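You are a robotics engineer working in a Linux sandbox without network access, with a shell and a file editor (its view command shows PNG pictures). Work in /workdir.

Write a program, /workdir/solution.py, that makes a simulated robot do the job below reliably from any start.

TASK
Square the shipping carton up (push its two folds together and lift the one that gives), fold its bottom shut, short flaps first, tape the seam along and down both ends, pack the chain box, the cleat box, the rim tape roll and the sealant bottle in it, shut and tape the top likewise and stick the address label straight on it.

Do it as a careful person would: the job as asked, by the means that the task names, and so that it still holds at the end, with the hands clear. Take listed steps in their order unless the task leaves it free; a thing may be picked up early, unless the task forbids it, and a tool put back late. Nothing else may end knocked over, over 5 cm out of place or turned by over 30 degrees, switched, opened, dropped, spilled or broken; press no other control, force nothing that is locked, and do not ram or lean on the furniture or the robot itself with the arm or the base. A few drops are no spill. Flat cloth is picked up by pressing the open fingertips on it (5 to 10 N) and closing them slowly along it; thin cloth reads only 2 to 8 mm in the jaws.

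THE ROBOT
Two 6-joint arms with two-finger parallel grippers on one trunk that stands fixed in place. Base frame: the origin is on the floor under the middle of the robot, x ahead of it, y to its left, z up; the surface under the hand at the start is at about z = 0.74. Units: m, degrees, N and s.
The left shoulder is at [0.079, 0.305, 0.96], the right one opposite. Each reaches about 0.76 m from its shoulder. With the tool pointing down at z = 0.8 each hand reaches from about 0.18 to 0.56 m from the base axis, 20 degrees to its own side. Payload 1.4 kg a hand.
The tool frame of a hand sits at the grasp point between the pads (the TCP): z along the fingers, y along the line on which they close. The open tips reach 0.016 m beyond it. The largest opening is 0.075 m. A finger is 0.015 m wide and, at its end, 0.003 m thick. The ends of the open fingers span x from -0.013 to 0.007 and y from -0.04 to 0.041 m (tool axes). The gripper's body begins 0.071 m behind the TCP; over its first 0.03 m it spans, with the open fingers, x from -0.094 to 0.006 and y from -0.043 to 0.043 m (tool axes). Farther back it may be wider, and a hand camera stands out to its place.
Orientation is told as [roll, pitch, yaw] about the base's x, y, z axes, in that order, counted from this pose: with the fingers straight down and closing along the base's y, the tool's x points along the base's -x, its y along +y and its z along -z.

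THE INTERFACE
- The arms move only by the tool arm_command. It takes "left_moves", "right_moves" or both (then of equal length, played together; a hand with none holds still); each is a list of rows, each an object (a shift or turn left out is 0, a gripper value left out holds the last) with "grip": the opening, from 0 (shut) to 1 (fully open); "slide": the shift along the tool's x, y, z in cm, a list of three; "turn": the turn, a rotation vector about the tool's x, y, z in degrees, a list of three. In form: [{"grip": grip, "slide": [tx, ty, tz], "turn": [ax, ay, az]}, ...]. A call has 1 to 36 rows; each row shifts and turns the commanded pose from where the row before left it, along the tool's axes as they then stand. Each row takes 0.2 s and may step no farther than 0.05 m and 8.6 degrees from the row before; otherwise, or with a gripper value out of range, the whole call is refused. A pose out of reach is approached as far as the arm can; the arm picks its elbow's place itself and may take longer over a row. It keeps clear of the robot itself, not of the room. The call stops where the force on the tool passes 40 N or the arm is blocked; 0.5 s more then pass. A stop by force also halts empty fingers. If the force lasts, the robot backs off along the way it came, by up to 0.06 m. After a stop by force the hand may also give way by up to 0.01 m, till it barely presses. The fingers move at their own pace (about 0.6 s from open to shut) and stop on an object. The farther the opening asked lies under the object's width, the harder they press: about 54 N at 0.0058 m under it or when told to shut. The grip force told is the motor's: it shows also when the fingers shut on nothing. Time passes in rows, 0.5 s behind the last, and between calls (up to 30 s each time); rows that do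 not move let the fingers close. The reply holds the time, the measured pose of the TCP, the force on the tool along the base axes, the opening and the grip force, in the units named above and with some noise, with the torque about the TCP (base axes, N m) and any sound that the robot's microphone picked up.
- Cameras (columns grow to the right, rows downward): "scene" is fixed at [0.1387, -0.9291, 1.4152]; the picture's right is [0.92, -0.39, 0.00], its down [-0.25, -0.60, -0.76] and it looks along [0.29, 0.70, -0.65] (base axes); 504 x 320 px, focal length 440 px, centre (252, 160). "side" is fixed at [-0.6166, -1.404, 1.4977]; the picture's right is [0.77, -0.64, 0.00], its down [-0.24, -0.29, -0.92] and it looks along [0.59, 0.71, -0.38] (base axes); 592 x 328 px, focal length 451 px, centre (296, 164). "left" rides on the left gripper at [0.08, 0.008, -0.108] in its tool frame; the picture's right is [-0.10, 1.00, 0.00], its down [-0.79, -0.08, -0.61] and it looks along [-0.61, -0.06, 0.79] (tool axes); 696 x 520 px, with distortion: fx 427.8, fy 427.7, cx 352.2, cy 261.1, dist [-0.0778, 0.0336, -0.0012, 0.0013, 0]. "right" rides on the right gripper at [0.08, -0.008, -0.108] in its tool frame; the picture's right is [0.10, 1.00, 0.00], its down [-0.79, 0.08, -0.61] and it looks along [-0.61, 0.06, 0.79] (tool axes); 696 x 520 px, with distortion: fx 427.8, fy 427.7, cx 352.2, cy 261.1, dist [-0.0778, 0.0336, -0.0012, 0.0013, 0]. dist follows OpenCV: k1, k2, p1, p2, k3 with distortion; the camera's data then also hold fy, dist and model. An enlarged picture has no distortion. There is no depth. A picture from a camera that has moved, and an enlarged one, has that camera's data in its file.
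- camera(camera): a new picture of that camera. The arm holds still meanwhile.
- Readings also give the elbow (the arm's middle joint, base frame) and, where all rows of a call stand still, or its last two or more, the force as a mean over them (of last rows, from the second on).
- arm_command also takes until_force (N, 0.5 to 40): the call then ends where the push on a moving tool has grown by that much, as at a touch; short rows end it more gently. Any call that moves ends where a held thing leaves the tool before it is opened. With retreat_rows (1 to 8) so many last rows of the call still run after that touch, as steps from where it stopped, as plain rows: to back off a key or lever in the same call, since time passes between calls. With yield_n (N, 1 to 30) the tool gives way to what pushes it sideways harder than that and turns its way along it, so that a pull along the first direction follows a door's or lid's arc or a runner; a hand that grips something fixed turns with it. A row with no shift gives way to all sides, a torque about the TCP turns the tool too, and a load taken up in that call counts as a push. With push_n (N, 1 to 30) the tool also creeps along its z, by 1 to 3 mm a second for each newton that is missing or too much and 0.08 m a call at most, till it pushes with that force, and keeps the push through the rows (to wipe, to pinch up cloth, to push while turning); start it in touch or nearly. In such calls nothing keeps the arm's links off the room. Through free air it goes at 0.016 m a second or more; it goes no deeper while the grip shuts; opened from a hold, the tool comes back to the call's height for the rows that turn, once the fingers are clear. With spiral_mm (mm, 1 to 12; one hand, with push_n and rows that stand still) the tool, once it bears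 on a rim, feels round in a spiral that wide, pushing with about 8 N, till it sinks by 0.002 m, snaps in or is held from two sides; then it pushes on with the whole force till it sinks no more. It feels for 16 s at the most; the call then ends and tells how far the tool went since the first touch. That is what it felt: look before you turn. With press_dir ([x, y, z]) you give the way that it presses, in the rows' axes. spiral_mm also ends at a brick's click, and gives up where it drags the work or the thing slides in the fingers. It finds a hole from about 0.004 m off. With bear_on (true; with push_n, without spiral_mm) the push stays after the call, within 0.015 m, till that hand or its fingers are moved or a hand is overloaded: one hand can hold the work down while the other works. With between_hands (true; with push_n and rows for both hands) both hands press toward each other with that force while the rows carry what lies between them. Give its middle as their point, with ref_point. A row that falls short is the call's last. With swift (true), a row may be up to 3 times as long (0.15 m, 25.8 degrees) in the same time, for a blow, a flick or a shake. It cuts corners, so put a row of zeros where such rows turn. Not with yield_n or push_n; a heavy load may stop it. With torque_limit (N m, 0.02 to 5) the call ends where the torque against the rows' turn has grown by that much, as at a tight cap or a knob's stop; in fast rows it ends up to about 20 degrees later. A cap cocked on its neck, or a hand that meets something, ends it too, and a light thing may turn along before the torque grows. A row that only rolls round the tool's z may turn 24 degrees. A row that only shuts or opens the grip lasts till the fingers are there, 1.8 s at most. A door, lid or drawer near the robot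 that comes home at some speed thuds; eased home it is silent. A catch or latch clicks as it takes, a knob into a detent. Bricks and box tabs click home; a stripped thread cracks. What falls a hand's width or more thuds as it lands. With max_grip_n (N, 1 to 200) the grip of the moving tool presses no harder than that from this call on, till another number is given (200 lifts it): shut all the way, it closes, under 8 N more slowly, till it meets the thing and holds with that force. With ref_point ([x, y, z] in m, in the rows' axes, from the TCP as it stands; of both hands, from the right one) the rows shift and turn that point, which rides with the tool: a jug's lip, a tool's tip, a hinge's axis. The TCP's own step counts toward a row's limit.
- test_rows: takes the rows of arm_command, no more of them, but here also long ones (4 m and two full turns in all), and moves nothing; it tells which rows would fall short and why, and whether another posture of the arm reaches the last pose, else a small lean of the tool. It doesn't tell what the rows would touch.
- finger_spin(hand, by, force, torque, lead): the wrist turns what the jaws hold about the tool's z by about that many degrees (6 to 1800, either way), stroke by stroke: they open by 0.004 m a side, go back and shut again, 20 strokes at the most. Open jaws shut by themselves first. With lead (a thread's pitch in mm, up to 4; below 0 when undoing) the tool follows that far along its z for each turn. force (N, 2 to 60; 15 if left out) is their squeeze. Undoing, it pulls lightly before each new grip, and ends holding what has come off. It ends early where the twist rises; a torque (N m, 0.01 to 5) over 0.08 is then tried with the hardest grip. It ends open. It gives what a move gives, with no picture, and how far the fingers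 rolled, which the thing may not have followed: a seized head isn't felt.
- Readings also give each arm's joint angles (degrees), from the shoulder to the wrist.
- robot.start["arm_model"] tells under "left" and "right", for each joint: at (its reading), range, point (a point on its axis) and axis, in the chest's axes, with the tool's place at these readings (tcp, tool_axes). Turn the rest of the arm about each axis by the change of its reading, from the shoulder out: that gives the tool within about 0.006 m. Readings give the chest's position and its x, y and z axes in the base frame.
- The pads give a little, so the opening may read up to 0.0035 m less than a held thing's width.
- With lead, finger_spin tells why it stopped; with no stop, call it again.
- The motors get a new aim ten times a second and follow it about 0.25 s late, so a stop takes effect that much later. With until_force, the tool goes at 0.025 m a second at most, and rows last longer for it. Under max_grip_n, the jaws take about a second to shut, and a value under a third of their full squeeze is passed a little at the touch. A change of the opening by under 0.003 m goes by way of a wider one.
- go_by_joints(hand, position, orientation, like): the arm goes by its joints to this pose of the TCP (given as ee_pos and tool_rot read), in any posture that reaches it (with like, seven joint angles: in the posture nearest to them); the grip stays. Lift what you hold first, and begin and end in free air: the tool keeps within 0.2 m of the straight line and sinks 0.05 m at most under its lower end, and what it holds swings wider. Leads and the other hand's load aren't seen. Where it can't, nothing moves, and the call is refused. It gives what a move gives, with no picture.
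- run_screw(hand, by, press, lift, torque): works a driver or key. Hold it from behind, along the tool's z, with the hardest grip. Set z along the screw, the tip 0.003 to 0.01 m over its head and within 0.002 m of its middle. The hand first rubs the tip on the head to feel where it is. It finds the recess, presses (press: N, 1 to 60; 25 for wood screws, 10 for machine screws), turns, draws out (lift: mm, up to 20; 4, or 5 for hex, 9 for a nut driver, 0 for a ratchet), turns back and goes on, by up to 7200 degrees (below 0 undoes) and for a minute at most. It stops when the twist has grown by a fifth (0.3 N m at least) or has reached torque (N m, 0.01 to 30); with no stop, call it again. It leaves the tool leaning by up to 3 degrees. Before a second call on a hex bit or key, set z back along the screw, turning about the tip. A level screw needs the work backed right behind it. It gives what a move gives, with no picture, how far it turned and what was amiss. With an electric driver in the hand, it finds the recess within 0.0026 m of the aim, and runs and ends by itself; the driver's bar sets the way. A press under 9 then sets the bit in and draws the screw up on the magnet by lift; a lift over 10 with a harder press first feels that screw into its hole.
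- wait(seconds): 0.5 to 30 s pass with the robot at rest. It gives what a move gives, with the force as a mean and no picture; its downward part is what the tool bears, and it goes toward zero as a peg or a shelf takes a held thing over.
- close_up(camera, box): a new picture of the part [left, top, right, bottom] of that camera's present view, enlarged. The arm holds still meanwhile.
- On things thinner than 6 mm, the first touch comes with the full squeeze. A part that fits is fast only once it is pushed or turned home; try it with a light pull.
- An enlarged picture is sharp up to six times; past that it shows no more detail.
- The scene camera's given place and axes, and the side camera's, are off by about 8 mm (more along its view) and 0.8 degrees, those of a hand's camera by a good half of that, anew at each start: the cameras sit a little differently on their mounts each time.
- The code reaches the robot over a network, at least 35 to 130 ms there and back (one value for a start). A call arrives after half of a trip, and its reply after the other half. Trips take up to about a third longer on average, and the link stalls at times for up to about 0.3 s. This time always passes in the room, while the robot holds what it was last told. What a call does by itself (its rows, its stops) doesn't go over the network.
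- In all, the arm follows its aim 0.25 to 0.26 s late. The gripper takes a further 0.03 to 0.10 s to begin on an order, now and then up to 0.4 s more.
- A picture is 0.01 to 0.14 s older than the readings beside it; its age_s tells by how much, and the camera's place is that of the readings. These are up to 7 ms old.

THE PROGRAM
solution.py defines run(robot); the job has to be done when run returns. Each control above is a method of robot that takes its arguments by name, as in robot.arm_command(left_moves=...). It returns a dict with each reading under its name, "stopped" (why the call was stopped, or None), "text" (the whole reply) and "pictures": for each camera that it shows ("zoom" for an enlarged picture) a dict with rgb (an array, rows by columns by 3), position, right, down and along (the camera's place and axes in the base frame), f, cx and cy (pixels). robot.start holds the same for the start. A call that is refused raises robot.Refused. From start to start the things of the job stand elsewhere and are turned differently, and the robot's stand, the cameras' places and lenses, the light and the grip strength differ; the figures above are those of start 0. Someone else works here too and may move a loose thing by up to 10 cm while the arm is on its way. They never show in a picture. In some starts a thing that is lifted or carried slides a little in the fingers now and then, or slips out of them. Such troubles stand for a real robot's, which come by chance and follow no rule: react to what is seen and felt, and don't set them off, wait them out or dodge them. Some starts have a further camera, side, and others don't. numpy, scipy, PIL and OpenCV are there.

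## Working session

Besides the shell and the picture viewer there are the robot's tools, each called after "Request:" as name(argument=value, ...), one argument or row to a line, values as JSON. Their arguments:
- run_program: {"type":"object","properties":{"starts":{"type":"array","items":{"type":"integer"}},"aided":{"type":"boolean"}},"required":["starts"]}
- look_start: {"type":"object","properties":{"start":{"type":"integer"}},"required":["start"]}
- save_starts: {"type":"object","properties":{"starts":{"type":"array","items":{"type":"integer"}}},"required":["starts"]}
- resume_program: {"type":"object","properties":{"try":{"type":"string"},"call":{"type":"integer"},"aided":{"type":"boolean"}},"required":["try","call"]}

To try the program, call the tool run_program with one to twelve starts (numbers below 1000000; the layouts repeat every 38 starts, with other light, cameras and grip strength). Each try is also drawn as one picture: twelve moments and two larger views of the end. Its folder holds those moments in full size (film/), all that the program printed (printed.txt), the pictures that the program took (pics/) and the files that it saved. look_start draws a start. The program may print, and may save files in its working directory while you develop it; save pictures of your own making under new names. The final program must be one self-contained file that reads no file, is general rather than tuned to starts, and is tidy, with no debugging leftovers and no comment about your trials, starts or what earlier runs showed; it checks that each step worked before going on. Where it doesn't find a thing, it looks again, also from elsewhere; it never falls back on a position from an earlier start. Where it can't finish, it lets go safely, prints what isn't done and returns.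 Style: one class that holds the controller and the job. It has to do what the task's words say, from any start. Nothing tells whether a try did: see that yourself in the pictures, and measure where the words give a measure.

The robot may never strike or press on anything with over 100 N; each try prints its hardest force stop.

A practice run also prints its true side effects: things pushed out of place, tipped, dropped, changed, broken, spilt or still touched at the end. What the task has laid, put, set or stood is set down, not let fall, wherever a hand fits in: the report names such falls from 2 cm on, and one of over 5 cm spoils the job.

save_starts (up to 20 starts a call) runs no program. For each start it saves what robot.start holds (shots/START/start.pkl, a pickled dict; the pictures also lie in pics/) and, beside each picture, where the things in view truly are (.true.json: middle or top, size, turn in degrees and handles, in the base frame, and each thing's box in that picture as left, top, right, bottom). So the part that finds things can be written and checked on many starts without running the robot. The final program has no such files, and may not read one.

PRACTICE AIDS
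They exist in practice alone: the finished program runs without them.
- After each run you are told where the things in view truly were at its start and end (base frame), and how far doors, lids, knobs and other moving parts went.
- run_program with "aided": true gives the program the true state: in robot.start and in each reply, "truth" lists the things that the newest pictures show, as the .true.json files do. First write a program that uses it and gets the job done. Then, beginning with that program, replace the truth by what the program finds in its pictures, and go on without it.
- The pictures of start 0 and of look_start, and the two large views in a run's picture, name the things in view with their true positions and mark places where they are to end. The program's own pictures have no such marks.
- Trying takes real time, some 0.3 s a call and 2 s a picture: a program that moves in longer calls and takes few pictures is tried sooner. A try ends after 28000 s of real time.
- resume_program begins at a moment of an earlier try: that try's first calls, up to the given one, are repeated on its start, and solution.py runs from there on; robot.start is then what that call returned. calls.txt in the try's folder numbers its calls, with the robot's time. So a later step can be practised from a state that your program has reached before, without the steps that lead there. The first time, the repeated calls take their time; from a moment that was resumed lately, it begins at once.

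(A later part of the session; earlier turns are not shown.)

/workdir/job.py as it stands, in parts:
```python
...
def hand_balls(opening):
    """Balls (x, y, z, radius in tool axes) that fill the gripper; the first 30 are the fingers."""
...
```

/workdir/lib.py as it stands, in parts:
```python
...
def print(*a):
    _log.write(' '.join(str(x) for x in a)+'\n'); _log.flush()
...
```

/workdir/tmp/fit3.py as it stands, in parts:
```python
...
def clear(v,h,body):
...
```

```bash
cd /workdir && cp job.py tmp/job_068.py && cat tmp/dry.py && cat off.py && cat > tmp/fit4.py <<'E'
import sys; sys.argv=['x','n','.05','.06','8','()']
src=open('/workdir/tmp/fit3.py').read().split('name,h,w=')[0]; exec(src)
for name,al,ac,h,w,c0,smax in(('chain',40,22,.04,.06,-15,10),('chain',40,22,.036,.06,-15,10),('cleat',-48,10,.026,.055,180,12),('roll',46,-44,.05,.066,100,12),('roll',40,-44,.05,.066,100,12),('roll',40,-44,.046,.066,100,12),('roll',40,-44,.054,.066,100,12),('bottle',-10,-50,.05,.046,100,6),('bottle',-10,-50,.06,.03,100,6)):
    body=hand_balls(w); r=differential_evolution(lambda v:-clear([al,ac,*v],h,body),[(0,32),(-smax,smax),(c0-25,c0+25)],maxiter=30,popsize=10,seed=1,polish=False,tol=0)
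    print(name,al,ac,h,round(-r.fun*1e3,1),np.round(r.x))
E
./py tmp/fit4.py
```

```text
from off import *
import job,traceback
SC=pickle.load(open('tmp/scene.pkl','rb'))
def shift_of(st):
    g=SC[st]['gun']; d=np.round((g[:2]-[.505,-.58])/.05)*.05
    return np.r_[{16:(0,0),24:(-.05,-.05)}.get(st,d),0]
class Dry(Packer):
    def __init__(s,st):
        S=pickle.load(open(f'shots/{st}/start.pkl','rb')); s.st=st
        super().__init__(SimpleNamespace(start=S,Refused=ValueError)); s.reading=dict(S); s.notes={}; s.title=''; s.carries=[]; s.rows=0; s.wid=None
        s.lenses={c:s.view_of(c,S['pictures'][c]) for c in HANDS}
    def call(s,control,**kw):
        s.heard+='rip'
        for h in HANDS:
            p,R=s.goal[h][:2]; s.reading[h+'_ee_pos']=p-R@s.point[h]; s.reading[h+'_tool_rot']=Rotation.from_matrix(R@DOWN).as_euler('xyz',degrees=True)
            for r in kw.get(h+'_moves',[]):
                if 'grip' in r: s.reading[h+'_grip_width']=max(r['grip']*.075,s.wid or 0); assert 0<=r['grip']<=1,r
        s.rows+=max(len(kw.get(h+'_moves',[])) for h in HANDS)+2.5
        s.reading['stopped']=None; s.reading['text']=''; return s.reading
    def grip(s,h,o,*a):
        f=sys._getframe(1); s.wid={'carry':lambda:2*f.f_locals['half'][1],'take_gun':lambda:.021}.get(f.f_code.co_name,lambda:0)()
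        super().grip(h,o,*a); s.wid=None
    def note(s,k,v,lim):
        if v<lim and v<s.notes.get((s.title,k),99): s.notes[s.title,k]=v
    def aim(s,h,p,R,F):
        q,m=s.solve(h,p,R); s.note(h[0]+"J%d"%(1+np.minimum(q-LOW,HIGH-q).argmin()),m,2)
        L,b=s.levers(h,q); s.note(h[0]+'trail',-np.abs(np.degrees((L@F+b)/STIFFNESS)).max(),-13.5)
        balls=s.balls(h,q,s.body(h))
        for k,pose in s.things.items():
            if 'carton' in k or k==s.target: continue
            s.note(h[0]+'-'+k.split()[-1 if 'tape' in k else 0],box_gaps(balls,stack(bounds(k,pose))).min()*1000,2)
        return super().aim(h,p,R,F)
    target=None
    def picture(s,h): return SimpleNamespace(camera=h,joints=s.joints(h))
    def overviews(s,p): return []
    def find(s,name,views,guesses,*a):
        s.things[name]=guesses[0].copy(); s.target=name
        if name=='carton':
            for k,pose in s.things.items():
                if k!='carton':
                    cs=solids('carton',guesses[0])[0]; cs=np.vstack([cs,(cs[:,None]+cs[None]).reshape(-1,3)/2])
                    s.note('carton-'+k,box_gaps(np.insert(cs,3,0,axis=1),stack(bounds(k,pose))).min()*1000,12)
        return True
    def check_unmoved(s,n): pass
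    def check_tape(s): pass
    def glance(s,n,h): return lambda p,R:(p,R)
    def nudge(s,f,by): s.carries.append('nudge%+.2f'%by); super().nudge(f,by)
    def joints(s,h): return inverse(h,*s.read_pose(h))[0]
    def put_gun_back(s): s.target='tape gun'; super().put_gun_back()
    def carry(s,h,name,o,take,put,over,fall):
        s.target=name; s.carries.append(h[0]+name[:2]+('' if over>.1 else '(%.2f,%.2f)'%tuple(put[0][:2]))); super().carry(h,name,o,take,put,over,fall)
    def survey(s):
        T=things(s.st); d=shift_of(s.st); c=T['shipping carton']
        s.things={'flat carton':np.r_[c['centre'][:2],TABLE,c['yaw'],0,0,2],'card':np.r_[d+[.6825,-.24,TABLE],0,-60,0],'tape gun':SC[s.st]['gun']}
        for k in (*GOODS,'address label'): s.things[k]=np.r_[T[k]['centre'],T[k]['yaw'],0,0]
        s.fixtures+=bounds('card',s.things['card']+np.r_[Y*.72,NONE]); s.front=.25+d[0]
        cells=block(np.arange(0,1,CELL),np.arange(-.8,.8,CELL),[TABLE]).reshape(200,-1,3)-d
        bad=((abs(cells[...,0]-.5)<.055)&(abs(cells[...,1]-.345)<.065))|((cells[...,1]>.43)&(cells[...,0]>.42))
        s.bare=cv2.distanceTransform((~bad).astype(np.uint8),cv2.DIST_L2,5)*CELL
        f=s.things['flat carton']; u,v=heading(f[3]),heading(f[3]+90); gaps=[]
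        for th in (90,135):
            pts=np.array([f[:3]-u*.105+v*b+(u*cos(th)+Z*sin(th))*a for a in np.linspace(0,.15,16) for b in np.linspace(-.128,.128,15)])
            gaps.append(box_gaps(np.insert(pts,3,0,axis=1),stack(bounds('address label',s.things['address label']))).min()*1000)
    last=99
    def steps(s): return super().steps()[:s.last+1]
    def attempt(s,title,step):
        s.title=''.join(w[0] for w in title.split()) if len(title)>16 else title
        try: step(); return True
        except Trouble as e: s.notes[s.title,str(e)+str([f.lineno for f in traceback.extract_tb(e.__traceback__)[1:]])]=0; return False
if __name__=='__main__':
    job.print=lambda *a:None; Dry.last=int(sys.argv.pop(1))
    for st in map(int,sys.argv[1:]):
        t=time.time(); D=Dry(st); D.run()
        print(st,'%.0fs cpu %.0fs sim'%(time.time()-t,D.rows*.2),' '.join(D.carries),'|','; '.join('%s:%s %.0f'%(*k,v) for k,v in D.notes.items()),flush=True)
"""offline helpers"""
import sys,pickle,time,json,glob; sys.path.insert(0,'/workdir'); sys.path.insert(0,'/workdir/tmp')
from job import *
from lay import things
np.set_printoptions(precision=4,suppress=True,linewidth=200)
def fake(start): return Packer(SimpleNamespace(start=start))
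def draw(P,view,items,scale=1,cmap=None):
    im=view.rgb[...,::-1].copy() if cmap is None else np.dstack([(colour_map(view,cmap)*255).astype(np.uint8)]*3)
    for c in cv2.findContours(255-view.free,cv2.RETR_LIST,cv2.CHAIN_APPROX_NONE)[0]: cv2.polylines(im,[c],True,(255,255,0),1)
    for name,pose in items:
        pl=P.camera_place(view); cs,parts=solids(name,pose); r=render(view.free.shape,pixels(view,pl,cs),cs,parts,pl[0])
        for c in cv2.findContours((r==2).astype(np.uint8),cv2.RETR_LIST,cv2.CHAIN_APPROX_NONE)[0]: cv2.polylines(im,[c],True,(255,0,255),1)
        for p in P.sight(name,pose,view,.004,P.obstacles(name)).at: cv2.circle(im,tuple(np.round(p).astype(int)),1,(0,255,0),-1)
    return cv2.resize(im,None,fx=scale,fy=scale,interpolation=cv2.INTER_AREA)
def sheet(ims,cols,out='/workdir/tmp/m.png'):
    h=max(i.shape[0] for i in ims); w=max(i.shape[1] for i in ims); S=np.zeros((h*-(-len(ims)//cols),w*cols,3),np.uint8)
    for k,i in enumerate(ims): S[k//cols*h:k//cols*h+i.shape[0],k%cols*w:k%cols*w+i.shape[1]]=i
    cv2.imwrite(out,S)
def loads(path):
    out=[]
    with open(path,'rb') as f:
        while True:
            try: out.append(pickle.load(f))
            except EOFError: return out
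class Rec:
    """a run's finds and views, offline"""
    def __init__(s,run):
        s.d=f'/workdir/runs/{run}'; s.finds=loads(s.d+'/finds.pkl'); s.metas=loads(s.d+'/views.pkl'); st=int(run.split('start')[1])
        try: s.start=pickle.load(open(s.d+'/start.pkl','rb'))
        except FileNotFoundError: s.start=pickle.load(open(f'/workdir/shots/{st}/start.pkl','rb'))
        s.P=fake(s.start); files=sorted(glob.glob(f'{s.d}/pics/*.png'),key=lambda f:int(f.split('/')[-1].split('_')[0])); files=[f for f in files if '/000_' not in f]
        s.metas=[m for k,m in enumerate(s.metas) if sum(o[0]==m[0] for o in s.metas)==1]; s.files=files
    def view(s,n,cam):
        P=s.P
        if n==0: P.reading=s.start; return P.view_of(cam,s.start['pictures'][cam])
        k=[k for k,m in enumerate(s.metas) if m[0]==n and m[1]==cam][0]; _,_,meta,P.reading=s.metas[k]
        f=sorted(glob.glob(f'{s.d}/pics/*.png'),key=lambda f:int(f.split('/')[-1].split('_')[0]))[k-len(s.metas)]
        return P.view_of(cam,dict(meta,rgb=cv2.imread(f)[...,::-1].copy()))
    def pick(s,name=None,n=None,k=0):
        f=[f for f in s.finds if name in(None,f['name']) and n in(None,f['n'])][k]; P=s.P
        P.errors=dict(f['errors']); P.mount=dict(f['mount']); P.things={k:v.copy() for k,v in f['things'].items()}; P.fixtures=f['fixtures']
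        f['v']=[s.view(*v) for v in f['views']]
        return f
def crop(P,view,name,pose,size=220,cmap=None,pad=1.5,lines=True):
    pl=P.camera_place(view); cs,parts=solids(name,pose); sp=pixels(view,pl,cs); H,W=view.free.shape
    c=(sp.max(0)+sp.min(0))/2; half=max(np.ptp(sp,axis=0).max()/2*pad,12)
    if not(0<c[0]<W and 0<c[1]<H): return None
    k=size/2/half; M=np.array([[k,0,size/2-k*c[0]],[0,k,size/2-k*c[1]]])
    src=view.rgb[...,::-1].copy() if cmap is None else np.dstack([(colour_map(view,cmap)*255).astype(np.uint8)]*3)
    im=cv2.warpAffine(src,M,(size,size),flags=cv2.INTER_LINEAR); T=lambda p:p@M[:,:2].T+M[:,2]
    if lines:
        r=render((size,size),T(sp),cs,parts,pl[0])
        for q in cv2.findContours((r==2).astype(np.uint8),cv2.RETR_LIST,cv2.CHAIN_APPROX_NONE)[0]: cv2.polylines(im,[q],True,(255,0,255),1)
        s=P.sight(name,pose,view,.004,P.obstacles(name))
        for p in (T(s.at) if len(s.at) else []): cv2.circle(im,tuple(np.round(p).astype(int)),1,(0,255,0),-1)
        cv2.putText(im,'%d/%d'%(len(s.at),s.visible),(2,12),0,.45,(0,255,255),1)
    return im
def tpose(f,name):
    t=f['truth'][{'tape gun':'red tape gun'}.get(name,name)]; return np.r_[t['centre'],t['yaw'],0,0]
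chain 40 22 0.04 8.3 [ 16.   4. -19.]
chain 40 22 0.036 6.0 [ 16.   2. -22.]
cleat -48 10 0.026 8.2 [ 23. -12. 181.]
roll 46 -44 0.05 2.5 [ 9.  0. 84.]
roll 40 -44 0.05 2.9 [10. -2. 91.]
roll 40 -44 0.046 -0.9 [10. -3. 93.]
roll 40 -44 0.054 6.0 [ 9.  1. 80.]
bottle -10 -50 0.05 4.1 [ 11.  -5. 124.]
bottle -10 -50 0.06 12.3 [ 10.  -6. 108.]
```

```bash
cd /workdir && cat > tmp/fit4.py <<'E'
import sys; sys.argv=['x','n','.05','.06','8','()']
src=open('/workdir/tmp/fit3.py').read().split('name,h,w=')[0]; exec(src)
for name,al,ac,h,w,c0,smax in(('chain',-43,12,.029,.06,180,8),('chain',-43,12,.029,.06,180,12),('chain',-40,15,.029,.06,180,12),('cleat',74,12,.04,.055,-10,8),('cleat',74,18,.04,.055,-10,8),('cleat',74,25,.04,.055,-10,10),('cleat',42,15,.04,.055,-10,8),('cleat',42,25,.038,.055,-10,10),('roll',-6,12,.058,.066,180,8),('roll',-8,12,.058,.066,180,8),('roll',-6,12,.062,.066,180,8),('roll',-6,0,.062,.066,180,8),('bottle',-5,-50,.06,.03,100,4),('bottle',0,-48,.06,.03,100,4),('bottle',12,-45,.06,.03,100,4),('bottle',-5,-50,.056,.046,100,4)):
    body=hand_balls(w); r=differential_evolution(lambda v:-clear([al,ac,*v],h,body),[(0,32),(-smax,smax),(c0-25,c0+25)],maxiter=30,popsize=10,seed=1,polish=False,tol=0)
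    print(name,al,ac,h,round(-r.fun*1e3,1),np.round(r.x))
E
./py tmp/fit4.py
```

```text
chain -43 12 0.029 1.7 [ 18.  -8. 181.]
chain -43 12 0.029 9.9 [ 21. -12. 181.]
chain -40 15 0.029 8.8 [ 20. -12. 182.]
cleat 74 12 0.04 7.7 [ 24.   4. -14.]
cleat 74 18 0.04 8.3 [ 25.   4. -17.]
cleat 74 25 0.04 9.2 [ 26.   4. -21.]
cleat 42 15 0.04 7.2 [ 16.   3. -18.]
cleat 42 25 0.038 8.2 [ 17.   3. -24.]
roll -6 12 0.058 8.2 [  2.  -2. 182.]
roll -8 12 0.058 8.9 [  2.  -2. 182.]
roll -6 12 0.062 9.8 [  1.  -3. 182.]
roll -6 0 0.062 9.8 [  1.   1. 178.]
bottle -5 -50 0.06 12.2 [  9.  -4. 100.]
bottle 0 -48 0.06 12.2 [  9.  -4. 117.]
bottle 12 -45 0.06 10.0 [ 8. -4. 99.]
bottle -5 -50 0.056 9.0 [ 10.  -4. 110.]
```

```bash
cd /workdir; sed -n 1,400p job.py
```

```text
"""Erects a shipping carton, tapes its bottom, packs it, tapes its top and labels it."""
import contextlib
import functools
import itertools
import math
from types import SimpleNamespace

import cv2
import numpy as np
from scipy.ndimage import gaussian_filter1d
from scipy.spatial.distance import cdist
from scipy.spatial.transform import Rotation

X, Y, Z = np.eye(3)
HANDS = ('left', 'right')
SIDE = {'left': 1, 'right': -1}
NONE = np.zeros(3)

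# Arm: link lengths, joint ranges, joint stiffness (N m per radian), how far the links bend, unread, for each degree that
# a motor gives, and how much each joint moves the hand.
UPPER, FORE, WRIST, PALM, ASIDE, CRANK = 0.264, 0.2521, 0.074, 0.1663, 0.044, 13.77
LOW = np.array([-148., -88, 2, -88, 2, -118])
HIGH = np.array([173., 118, 175, 88, 178, 118])
FLEX = np.array([0.14, 0.14, 0.14, 0.05, 0.07, 0.07])
STIFFNESS = np.array([80, 80, 80, 10, 10, 10]) / (1 + FLEX)
SWAY = np.array([1, 1, 0.8, 0.5, 0.4, 0.2])
TRAIL = 14.5
# Balls around the wrist's motor and the forearm: metres along the motor's axis, shares of the wrist and of the forearm, radius.
ARM_BALLS = np.array([[0.04, 0, 0, 0.035], [0.068, 0, 0, 0.035], *([0, 1, share / 5, 0.045] for share in range(6))])
# The plate that carries the arms, and the mast on it: centre, axes, half sizes.
TRUNK = [(np.array([0.04, 0, 0.8]), np.eye(3), np.array([0.125, 0.45, 0.065])), (np.array([-0.05, 0, 1.3]), np.eye(3), np.array([0.04, 0.04, 0.5]))]
DOWN = np.diag([-1., 1, -1])
SPAN, TIP, CORNER = 0.075, np.array([-0.003, 0, 0.016]), np.array([0.005, 0.003, 0.016])

# Carton: half length and half width between the walls' middles, length of a short wall, wall height, flap length, thickness.
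LONG, SHORT, GABLE, WALL, FLAP, BOARD = 0.105, 0.0765, 0.15, 0.106, 0.075, 0.003
TABLE, CELL, CARD_SPACING = 0.74, 0.005, 0.72
TABLE_TOP = np.array([0.6, 0, TABLE - 0.05]), np.eye(3), np.array([0.45, 1.5, 0.05])
SPOT, SEAM = np.array([0.41, -0.15, TABLE]), 135
HANDOVER = np.array([0.34, 0.05, TABLE])
FLAPS = (('left', False), ('right', False), ('left', True), ('right', True))

# How the hands lean (see tool, told from the seam) while they fold the flaps, by the flaps' angle.
SHORT_LEANS = {'left': {0: (-40, 0, 0), 100: (-48, 0, 0), 150: (-24, -2, 0)},
               'right': {0: (12, 33, 136), 100: (22, 18, 136), 135: (26, 16, 148), 150: (20, 15, 152)}}
LONG_LEANS = {'left': {0: (-46, -26, -26), 90: (-42, -22, -26)}, 'right': {0: (5, 48, 130), 90: (5, 47, 145)}}
PIVOT_LEANS = {'left': (-50, 0, -45), 'right': (24, 42, 0)}

# Standing up: share of the way and of the turn, lift, tilt of the carton, pitch of the hand.
STANDING_UP = ((0, 0, 0, 0, 30), (0.05, 0, 0, 15, 33), (0.25, 0.1, 0.01, 30, 42), (0.6, 0.5, 0.015, 42, 53),
               (1, 1, 0.012, 52, 63), (1, 1, 0, 62, 68), (1, 1, 0, 78, 74), (1, 1, 0, 90, 80))
# Laying down: the fingertips' place across the seam, their height, their squeeze and their distance from the walls.
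LAYING_DOWN = ((-0.04, 0.118, 0), (-0.04, 0.118, 6), (-0.03, 0.17, 6), (-0.015, 0.2, 6), (0.015, 0.195, 6), (0.03, 0.116, 6),
               (0.03, 0.118, 0), (0.03, 0.13, 0, 0.03))

# Goods: half sizes, weight, and how far under their top the fingertips take them.
GOODS = {'chain box': (np.array([0.0525, 0.025, 0.014]), 2, 0.014), 'cleat box': (np.array([0.035, 0.0225, 0.013]), 0.8, 0.013),
         'rim tape roll': (np.array([0.028, 0.028, 0.0135]), 0.3, 0.013), 'sealant bottle': (np.array([0.018, 0.018, 0.037]), 0.6, 0.032)}
ROUND = ('rim tape roll', 'sealant bottle')
# How they go in: the fingertips' place along and across the seam, the hand's lean and turn, and the grip's offset from the middle.
PACKING = {'chain box': (0.036, 0.022, 15, -13, -0.003), 'cleat box': (-0.058, 0.008, 18, 175, 0),
           'rim tape roll': (0.043, -0.04, 6, 83, 0.001), 'sealant bottle': (-0.012, -0.048, 3, 88, 0.001)}

# Tape gun, in its own axes (x from the handle to the roller, z up as it lies): where it is held, its roller and its bulk.
GUN_GRASP, ROLLER, ROLLER_RADIUS = np.array([-0.07, -0.017, 0]), np.array([0.1415, -0.051, 0]), 0.012
GUN_HOLD = Rotation.from_euler('xy', [180, -25], degrees=True).as_matrix()
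GUN_BALLS = np.array([[-0.14, -0.017, 0, 0.02], [-0.11, -0.017, 0, 0.02], [-0.04, -0.017, 0, 0.02], [0.036, 0.009, 0, 0.058],
                      [0.1, -0.025, 0, 0.03], [0.1415, -0.051, -0.016, 0.015], [0.1415, -0.051, 0.016, 0.015]])

# Label: the fingertips' distance from its middle and their height, as they peel it off and as they lay it on.
PEELING = ((0.082, 0.005), (0.057, 0), (0.042, 0), (0.045, 0.01), (0.052, 0.04), (0.062, 0.09))
LAYING = ((0.011, 0.09), (0.011, 0.07), (0.024, 0.055), (0.034, 0.035), (0.039, 0.011))

# Colours: hue angle and its leeway, and half of the usual strength, in the plane of log(red / green) and log(blue / green).
COLOURS = {'brown': (-55, 20, 0.26), 'yellow': (-79, 12, 0.7), 'red': (-3, 25, 0.55), 'blue': (140, 28, 0.4), 'green': (-150, 30, 0.35)}
# How far a camera's model may be off: joints (degrees), mount (mm and degrees) and the arm's base (mm).
ARM_DOUBT = np.array([0.6, 0.5, 0.5, 2.7, 1.6, 3, 0.8, 0.4, 1.2, 0.3, 0.3, 0.3, 11, 4, 4])
FIXED_DOUBT = np.array([0, 0, 0, 0, 0, 0, 10, 10, 10, 0.7, 0.7, 0.7, 0, 0, 0])


def unit(v):
    return np.asarray(v, float) / math.hypot(*v)


def sin(degrees):
    return math.sin(math.radians(degrees))


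def cos(degrees):
    return math.cos(math.radians(degrees))


def heading(azimuth):
    return np.array([cos(azimuth), sin(azimuth), 0.])


def azimuth(v):
    return math.degrees(math.atan2(v[1], v[0]))


def wrap(angle, period=360):
    return (angle + period / 2) % period - period / 2


def cross(a, b):
    return np.array([a[1] * b[2] - a[2] * b[1], a[2] * b[0] - a[0] * b[2], a[0] * b[1] - a[1] * b[0]])


def spin(vector):
    """Rotation matrix for a rotation vector in degrees."""
    return cv2.Rodrigues(np.radians(np.asarray(vector, float)))[0]


def turn(axis, degrees):
    return spin(unit(axis) * degrees)


def turn_between(a, b):
    """Rotation vector, in degrees and in the axes of a, that takes frame a to frame b."""
    return Rotation.from_matrix(a.T @ b).as_rotvec(degrees=True)


def frame(z, x):
    z = unit(z)
    x = unit(x - z * np.dot(x, z))
    return np.array([x, cross(z, x), z]).T


def tool(bearing, along, across, camera):
    """Tool axes: the fingers lean along a bearing and to the right of it; the camera's side is turned from it."""
    lean = heading(bearing) * along + heading(bearing - 90) * across
    return spin(cross(lean, Z)) @ frame(-Z, heading(bearing + camera))


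def proud(axes, way):
    """How far the corners of the shut fingertips stand out beyond their middle, along a way."""
    return np.abs(way @ axes) @ [0.008, 0.003, 0]


def blend(table, key):
    """The row of a table {key: values} at this key, interpolated."""
    return [np.interp(key, list(table), column) for column in zip(*table.values())]


def forward(hand, q):
    """Joint points, joint axes, TCP and tool axes for six joint angles."""
    side = SIDE[hand]
    out = heading(-side * q[0])
    across = np.array([-out[1], out[0], 0])
    upper, fore, wrist = (out * sin(a) + Z * cos(a) for a in (q[1], q[1] + q[2] - CRANK, q[1] + q[2] + q[3]))
    base = np.array([0.06, 0.3 * side, 0.96])
    shoulder = base + 0.02 * out
    elbow = shoulder + UPPER * upper
    pitch = elbow + FORE * fore
    yaw = pitch + WRIST * wrist
    axis = cross(across, wrist)
    z = wrist * sin(q[4]) - side * across * cos(q[4])
    x = axis * cos(q[5]) - side * cross(z, axis) * sin(q[5])
    return (np.array([base, shoulder, elbow, pitch, yaw, yaw]),
            np.array([-side * Z, across, across, across, -side * axis, -side * z]),
            yaw + PALM * z + ASIDE * x, np.array([x, cross(z, x), z]).T)


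def inverse(hand, tcp, axes):
    """Joint angles for a pose of the TCP, and how many degrees they keep from their limits."""
    side = SIDE[hand]
    x, z = axes[:, 0], axes[:, 2]
    yaw = tcp - ASIDE * x - PALM * z - [0.06, 0.3 * side, 0.96]
    out = unit([yaw[0], yaw[1], 0])
    across = np.array([-out[1], out[0], 0])
    wrist = unit(z - across * (z @ across))
    pitch = yaw - WRIST * wrist
    ahead, up = pitch @ out - 0.02, pitch[2]
    span = math.hypot(ahead, up)
    bend = math.degrees(math.acos(min(max((span ** 2 - UPPER ** 2 - FORE ** 2) / (2 * UPPER * FORE), -1), 1)))
    lean = azimuth([up, ahead]) - azimuth([UPPER + FORE * cos(bend), FORE * sin(bend)])
    axis = cross(across, wrist)
    q = np.array([-side * azimuth(out), lean, bend + CRANK, wrap(azimuth([wrist[2], wrist @ out]) - lean - bend - CRANK),
                  90 + side * azimuth([z @ wrist, z @ across]), -side * azimuth([axis @ x, cross(axis, x) @ z])])
    return q, min(*(q - LOW), *(HIGH - q), bend - 15 - 1000 * max(span - UPPER - FORE, 0))


def hand_balls(opening):
    """Balls (x, y, z, radius in tool axes) that fill the gripper; the first 30 are the fingers."""
    balls = []
    for s in (1, -1):
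        y = s * opening / 2
        balls += [np.linspace([0.001, y + s * 0.005, -0.004, 0.004], [-0.006, y + s * 0.012, -0.065, 0.012], 5),
                  np.linspace([-0.03, y + s * 0.005, 0, 0.004], [-0.088, y + s * 0.012, -0.055, 0.012], 6),
                  [[-0.04, y + s * 0.012, -0.05, 0.012]], [[x, y + s * 0.002, z, 0.002] for x, z in ((0.003, 0.014), (-0.009, 0.014), (-0.017, 0.008))]]
    balls += [np.linspace([-0.012, y, -0.075, 0.016], [-0.083, y, -0.075, 0.016], 4) for y in (-0.03, 0, 0.03)]
    balls += [np.linspace([-0.046, 0, -0.11, 0.031], [-0.046, 0, -0.18, 0.031], 3), [[-0.085, 0, -0.098, 0.016]],
              np.linspace([0, 0, -0.124, 0.007], [0.06, 0, -0.124, 0.007], 4), [[0.085, 0, -0.121, 0.02]]]
    return np.vstack(balls)


def arm_balls(hand, q, held):
    """The balls of the hand (held, in tool axes), the wrist and the forearm in the base frame."""
    points, joint_axes, tcp, axes = forward(hand, q)
    balls = np.concatenate([held, ARM_BALLS])
    balls[:len(held), :3] = tcp + held[:, :3] @ axes.T
    balls[len(held):, :3] = points[4] + ARM_BALLS[:, :3] @ [SIDE[hand] * joint_axes[4], points[3] - points[4], points[2] - points[3]]
    return balls


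def pillar(hand, q):
    """The balls of an arm's base and upper arm."""
    points = forward(hand, q)[0]
    return np.insert(np.vstack([points[0] - Z * 0.06, np.linspace(points[1], points[2], 7)]), 3, 0.045, axis=1)


def box_gaps(balls, boxes):
    """How far each ball is from the nearest of the boxes (centres, axes, half sizes)."""
    centres, axes, halves = boxes
    out = np.abs(axes.transpose(0, 2, 1) @ (balls[:, :3].T - centres[..., None])) - halves[..., None]
    return (np.sqrt((np.maximum(out, 0) ** 2).sum(1)) + np.minimum(out.max(1), 0)).min(0) - balls[:, 3]


def ball_gap(a, b):
    return (cdist(a[:, :3], b[:, :3]) - a[:, 3:] - b[:, 3]).min()


def hidden(points, eye, boxes):
    """Which of the points one of the boxes hides from an eye."""
    rays = points[:, None] + unit(eye - points.mean(0)) * np.arange(0.012, min(np.linalg.norm(eye - points[0]), 0.3), 0.012)[:, None]
    return box_gaps(np.insert(rays.reshape(-1, 3), 3, 0.004, axis=1), boxes).reshape(len(points), -1).min(1) < 0


def block(x, y, z):
    return np.array(list(itertools.product(x, y, z)), float)


def drum(radius, z, x=0., y=0.):
    return np.array([[x + radius * cos(a), y + radius * sin(a), end] for end in z for a in range(0, 360, 20)])


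def tube_shape(angle):
    """The carton as it comes, lying on a long wall with the short ones at this angle; x runs from that wall's middle to the right fold."""
    rise, normal = X * cos(angle) + Z * sin(angle), Z * cos(angle) - X * sin(angle)
    left, right = Z * 0.004 - X * LONG, Z * 0.004 + X * LONG
    walls = ((left, X, 2 * LONG, -Z, 0.128), (right, rise, GABLE, -normal, 0.124),
             (left, rise, GABLE, normal, 0.124), (left + rise * GABLE, X, 2 * LONG, Z, 0.128))
    return [start + block((slot, length - slot), (-half, half), (0, BOARD)) @ [way, Y, out]
            for start, way, length, out, tip in walls for slot, half in ((0, WALL / 2), (BOARD, tip))], []


def carton_shape(foot, skew, sway, *angles):
    """The open carton on flaps of length foot, x along the seam; angles of the left and right short and long flaps."""
    ends, sides = X * LONG, (Y * cos(skew) + X * sin(skew)) * SHORT
    corners = np.array([ends * a * (1 + BOARD / 2 / LONG) + sides * b * (1 + BOARD / 2 / SHORT) for a in (1, -1) for b in (1, -1)])
    top = Y * sway + Z * (foot + WALL + 0.001)
    parts = [np.vstack([corners, corners + Y * sway + Z * foot, corners + top])]
    for angle, out, edge, low in zip(angles, (ends, -ends, -sides, sides), (sides, sides, ends, ends), (0.004, 0.004, 0, 0)):
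        along, normal = Z * cos(angle) - unit(out) * sin(angle), unit(out) * cos(angle) + Z * sin(angle)
        parts.append(top - Z * low + out + block((-1, 1), (0, FLAP), (-BOARD / 2, BOARD / 2)) @ np.array([edge - unit(edge) * BOARD, along, normal]))
    return parts, []


def box_shape(name):
    """One of the boxes, which have a white stripe along an edge of their top."""
    x, y, z = np.outer(GOODS[name][0] - [0, 0.0007, 0.0012], (-1, 1))
    stripe = y[0] + 0.004
    return [block(x, (stripe, y[1]), z), block(x, (y[0], y[0] + 0.0003), z)], [block(x, (y[0], stripe), (z[1], z[1] + 0.0003))]


def bottle_shape():
    return ([drum(0.01, (0.025, 0.037)), drum(0.018, (0.003, 0.01)), drum(0.018, (-0.03, -0.026))],
            [drum(0.018, (-0.037, -0.03)), drum(0.018, (-0.026, 0.003)), np.vstack([drum(0.018, (0.01, 0.015)), drum(0.01, [0.025])])])


def finger_shape(opening):
    blade = [[0.005, 0, 0.016], [0.005, 0.0025, 0.016], [-0.0055, 0, 0.014], [-0.048, 0, -0.035], [0.007, 0.008, -0.02], [0.007, 0, -0.047]]
    wedge = [[0.007, 0, 0.003], [0.006, 0.0305, -0.068], [0.006, 0, -0.068], [-0.06, 0, -0.068]]
    return [(np.array(part) + Y * opening / 2) * [1, side, 1] for part in (blade, wedge) for side in (1, -1)], []


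LABEL = block((-0.038, 0.038), (-0.057, 0.057), [0])
# What can be found in pictures: its colour, and a function that gives its convex parts of that colour and its other parts.
SHAPES = {
    'flat carton': ('brown', tube_shape), 'carton': ('brown', carton_shape), 'sealant bottle': ('green', bottle_shape),
    'fingers': ('black', finger_shape), 'card': ('white', lambda: ([block((0, 0.306), (-0.21, 0.21), (-0.003, 0))], [])),
    'chain box': ('blue', lambda: box_shape('chain box')), 'cleat box': ('red', lambda: box_shape('cleat box')),
    'rim tape roll': ('yellow', lambda: ([drum(0.0275, (-0.0135, 0.0135))], [])),
    'tape gun': ('red', lambda: ([block((-0.151, -0.023), (-0.0275, -0.0075), (-0.014, 0.016)), drum(0.0354, (0.024, 0.026), 0.0364, 0.01)],
                                 [drum(0.055, (-0.025, 0.024), 0.0364, 0.01)])),
    'address label': ('white', lambda: ([LABEL], [block((-0.06, 0.06), (-0.034, 0.084), (-0.075, 0))])),
    'loose label': ('white', lambda: ([LABEL], []))}


def axes_of(pose):
    """A pose is x, y, z, yaw, pitch and roll, and then whatever else the thing's shape depends on."""
    return spin(Z * pose[3]) @ spin(Y * pose[4]) @ spin(X * pose[5])


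def doubt_of(name, pose):
    """How far the pose of a thing that stands on the table may be off; a round one has no yaw to be found."""
    shape = {'carton': [0, 5, 0.002, 4, 4, 4, 4], 'flat carton': 0.1 * pose[6:]}.get(name, [])
    return np.r_[0.02, 0.02, 0.0005, 10 * (name not in ROUND or pose[4] != 0), 0, 0, shape]


def solids(name, pose):
    """The corners of a thing's parts in the base frame, and for each part its range of them and whether it has the thing's colour."""
    painted, plain = SHAPES[name][1](*pose[6:])
    ends = np.cumsum([0, *map(len, painted + plain)])
    return pose[:3] + np.vstack(painted + plain) @ axes_of(pose).T, [(a, b, i < len(painted)) for i, (a, b) in enumerate(zip(ends, ends[1:]))]


def bounds(name, pose):
    """Boxes (centre, axes, half sizes) that enclose a thing's parts."""
    boxes = []
    if name == 'carton':
        top = pose[6] + WALL
        for angle, out, width in zip(pose[9:], (X * LONG, -X * LONG, -Y * SHORT, Y * SHORT), (SHORT, SHORT, LONG, LONG)):
            along = Z * cos(angle) - unit(out) * sin(angle)
            boxes += [(out + Z * top / 2, frame(Z, out), np.array([BOARD, width, top / 2])),
                      (out + Z * top + along * FLAP / 2, frame(along, unit(out) + Z), np.array([BOARD, width, FLAP / 2]))]
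    elif name == 'tape gun':
        boxes = [(np.array([0.036, 0.01, 0]), turn(Z, angle), np.array([0.055, 0.023, 0.028])) for angle in range(0, 180, 45)]
        boxes += [(np.array([x, y, 0]), np.eye(3), np.array(half)) for x, y, *half in ((-0.08, -0.017, 0.075, 0.011, 0.018), (0.11, -0.03, 0.045, 0.035, 0.029))]
    else:
        parts = sum(SHAPES[name][1](*pose[6:]), [])
        boxes = [((part.max(0) + part.min(0)) / 2, np.eye(3), np.ptp(part, axis=0) / 2)
                 for part in (parts if len(parts) < 4 else [np.vstack(parts)])]
    axes = axes_of(pose)
    return [(pose[:3] + axes @ centre, axes @ own, half) for centre, own, half in boxes]


def stack(boxes):
    return [np.array(part) for part in zip(*boxes)]


def goods_balls(name, pose):
    """Balls that roughly fill one of the goods."""
    half = GOODS[name][0]
    return np.insert(pose[:3] + block(*np.outer(half - min(half), (-1, 0, 1))) @ axes_of(pose).T, 3, min(half), axis=1)


def pixels(view, place, points):
    """Where points show in a view whose camera has this place and these axes."""
    seen = (points - place[0]) @ place[1]
    x, y = np.moveaxis(seen[..., :2] / np.maximum(seen[..., 2:], 0.01), -1, 0)
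    k1, k2, p1, p2 = view.distortion
    r = np.minimum(x * x + y * y, 2)
    gain = 1 + k1 * r + k2 * r * r
    return np.stack([x * gain + 2 * p1 * x * y + p2 * (r + 2 * np.minimum(x * x, 2)),
                     y * gain + 2 * p2 * x * y + p1 * (r + 2 * np.minimum(y * y, 2))], -1) * view.focal + view.centre


def sample(image, spots):
    """The image at these places (rows of them); nothing outside it."""
    return cv2.remap(image, spots.astype(np.float32), None, cv2.INTER_LINEAR)


def paint(image, spots, value):
    cv2.fillConvexPoly(image, cv2.convexHull(np.clip(spots * 16, -1e6, 1e6).round().astype(np.int32)), value, shift=4)


def render(size, spots, corners, parts, eye):
    """A picture with 2 where a thing shows its colour, 1 where it shows its other parts and 0 elsewhere."""
    image = np.zeros(size, np.uint8)
    for a, b, painted in sorted(parts, key=lambda part: -np.linalg.norm(corners[part[0]:part[1]].mean(0) - eye)):
        paint(image, spots[a:b], 1 + painted)
    return image


def colour_map(view, colour):
    """From 0 to 1, how much each pixel has this colour."""
    if colour == 'black':
        return np.clip(1.3 - 1.3 * view.rgb.mean(2, dtype=np.float32) / view.brightness, 0, 1)
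    if colour == 'white':
        return np.clip(0.5 + np.log(view.rgb.mean(2, dtype=np.float32) / view.brightness + 0.01), 0, 1)
    hue, leeway, half = COLOURS[colour]
    red, blue = view.tint.astype(np.float32)
    along, aside = red * float(cos(hue)) + blue * float(sin(hue)), blue * float(cos(hue)) - red * float(sin(hue))
    return np.clip(along / (2 * half), 0, 1) * np.clip(3 - 2.5 * np.abs(aside) / (np.abs(along) * float(np.radians(leeway)) + 0.03), 0, 1)


Trouble = RuntimeError


class Packer:
    """The controller of both arms and the steps of the job."""

    def __init__(self, robot):
        self.robot = robot
        self.reading = robot.start
        self.errors = {camera: np.zeros(15) for camera in robot.start['pictures']}
        self.mount = dict.fromkeys(HANDS, NONE)
        self.point = {hand: TIP for hand in HANDS}
        self.load = {hand: (0, NONE) for hand in HANDS}
        self.cargo = {hand: np.zeros((0, 4)) for hand in HANDS}
        self.things = {}
        self.fixtures = [TABLE_TOP]
        self.lenses = {}
        self.front = self.bare = self.gun_home = None
        self.adrift = set()
        self.heard, self.failures = '', 0
        self.random = np.random.default_rng(0)
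        self.sent = {hand: self.read_pose(hand) for hand in HANDS}
        self.goal = {hand: (*self.pose(hand), NONE) for hand in HANDS}
```

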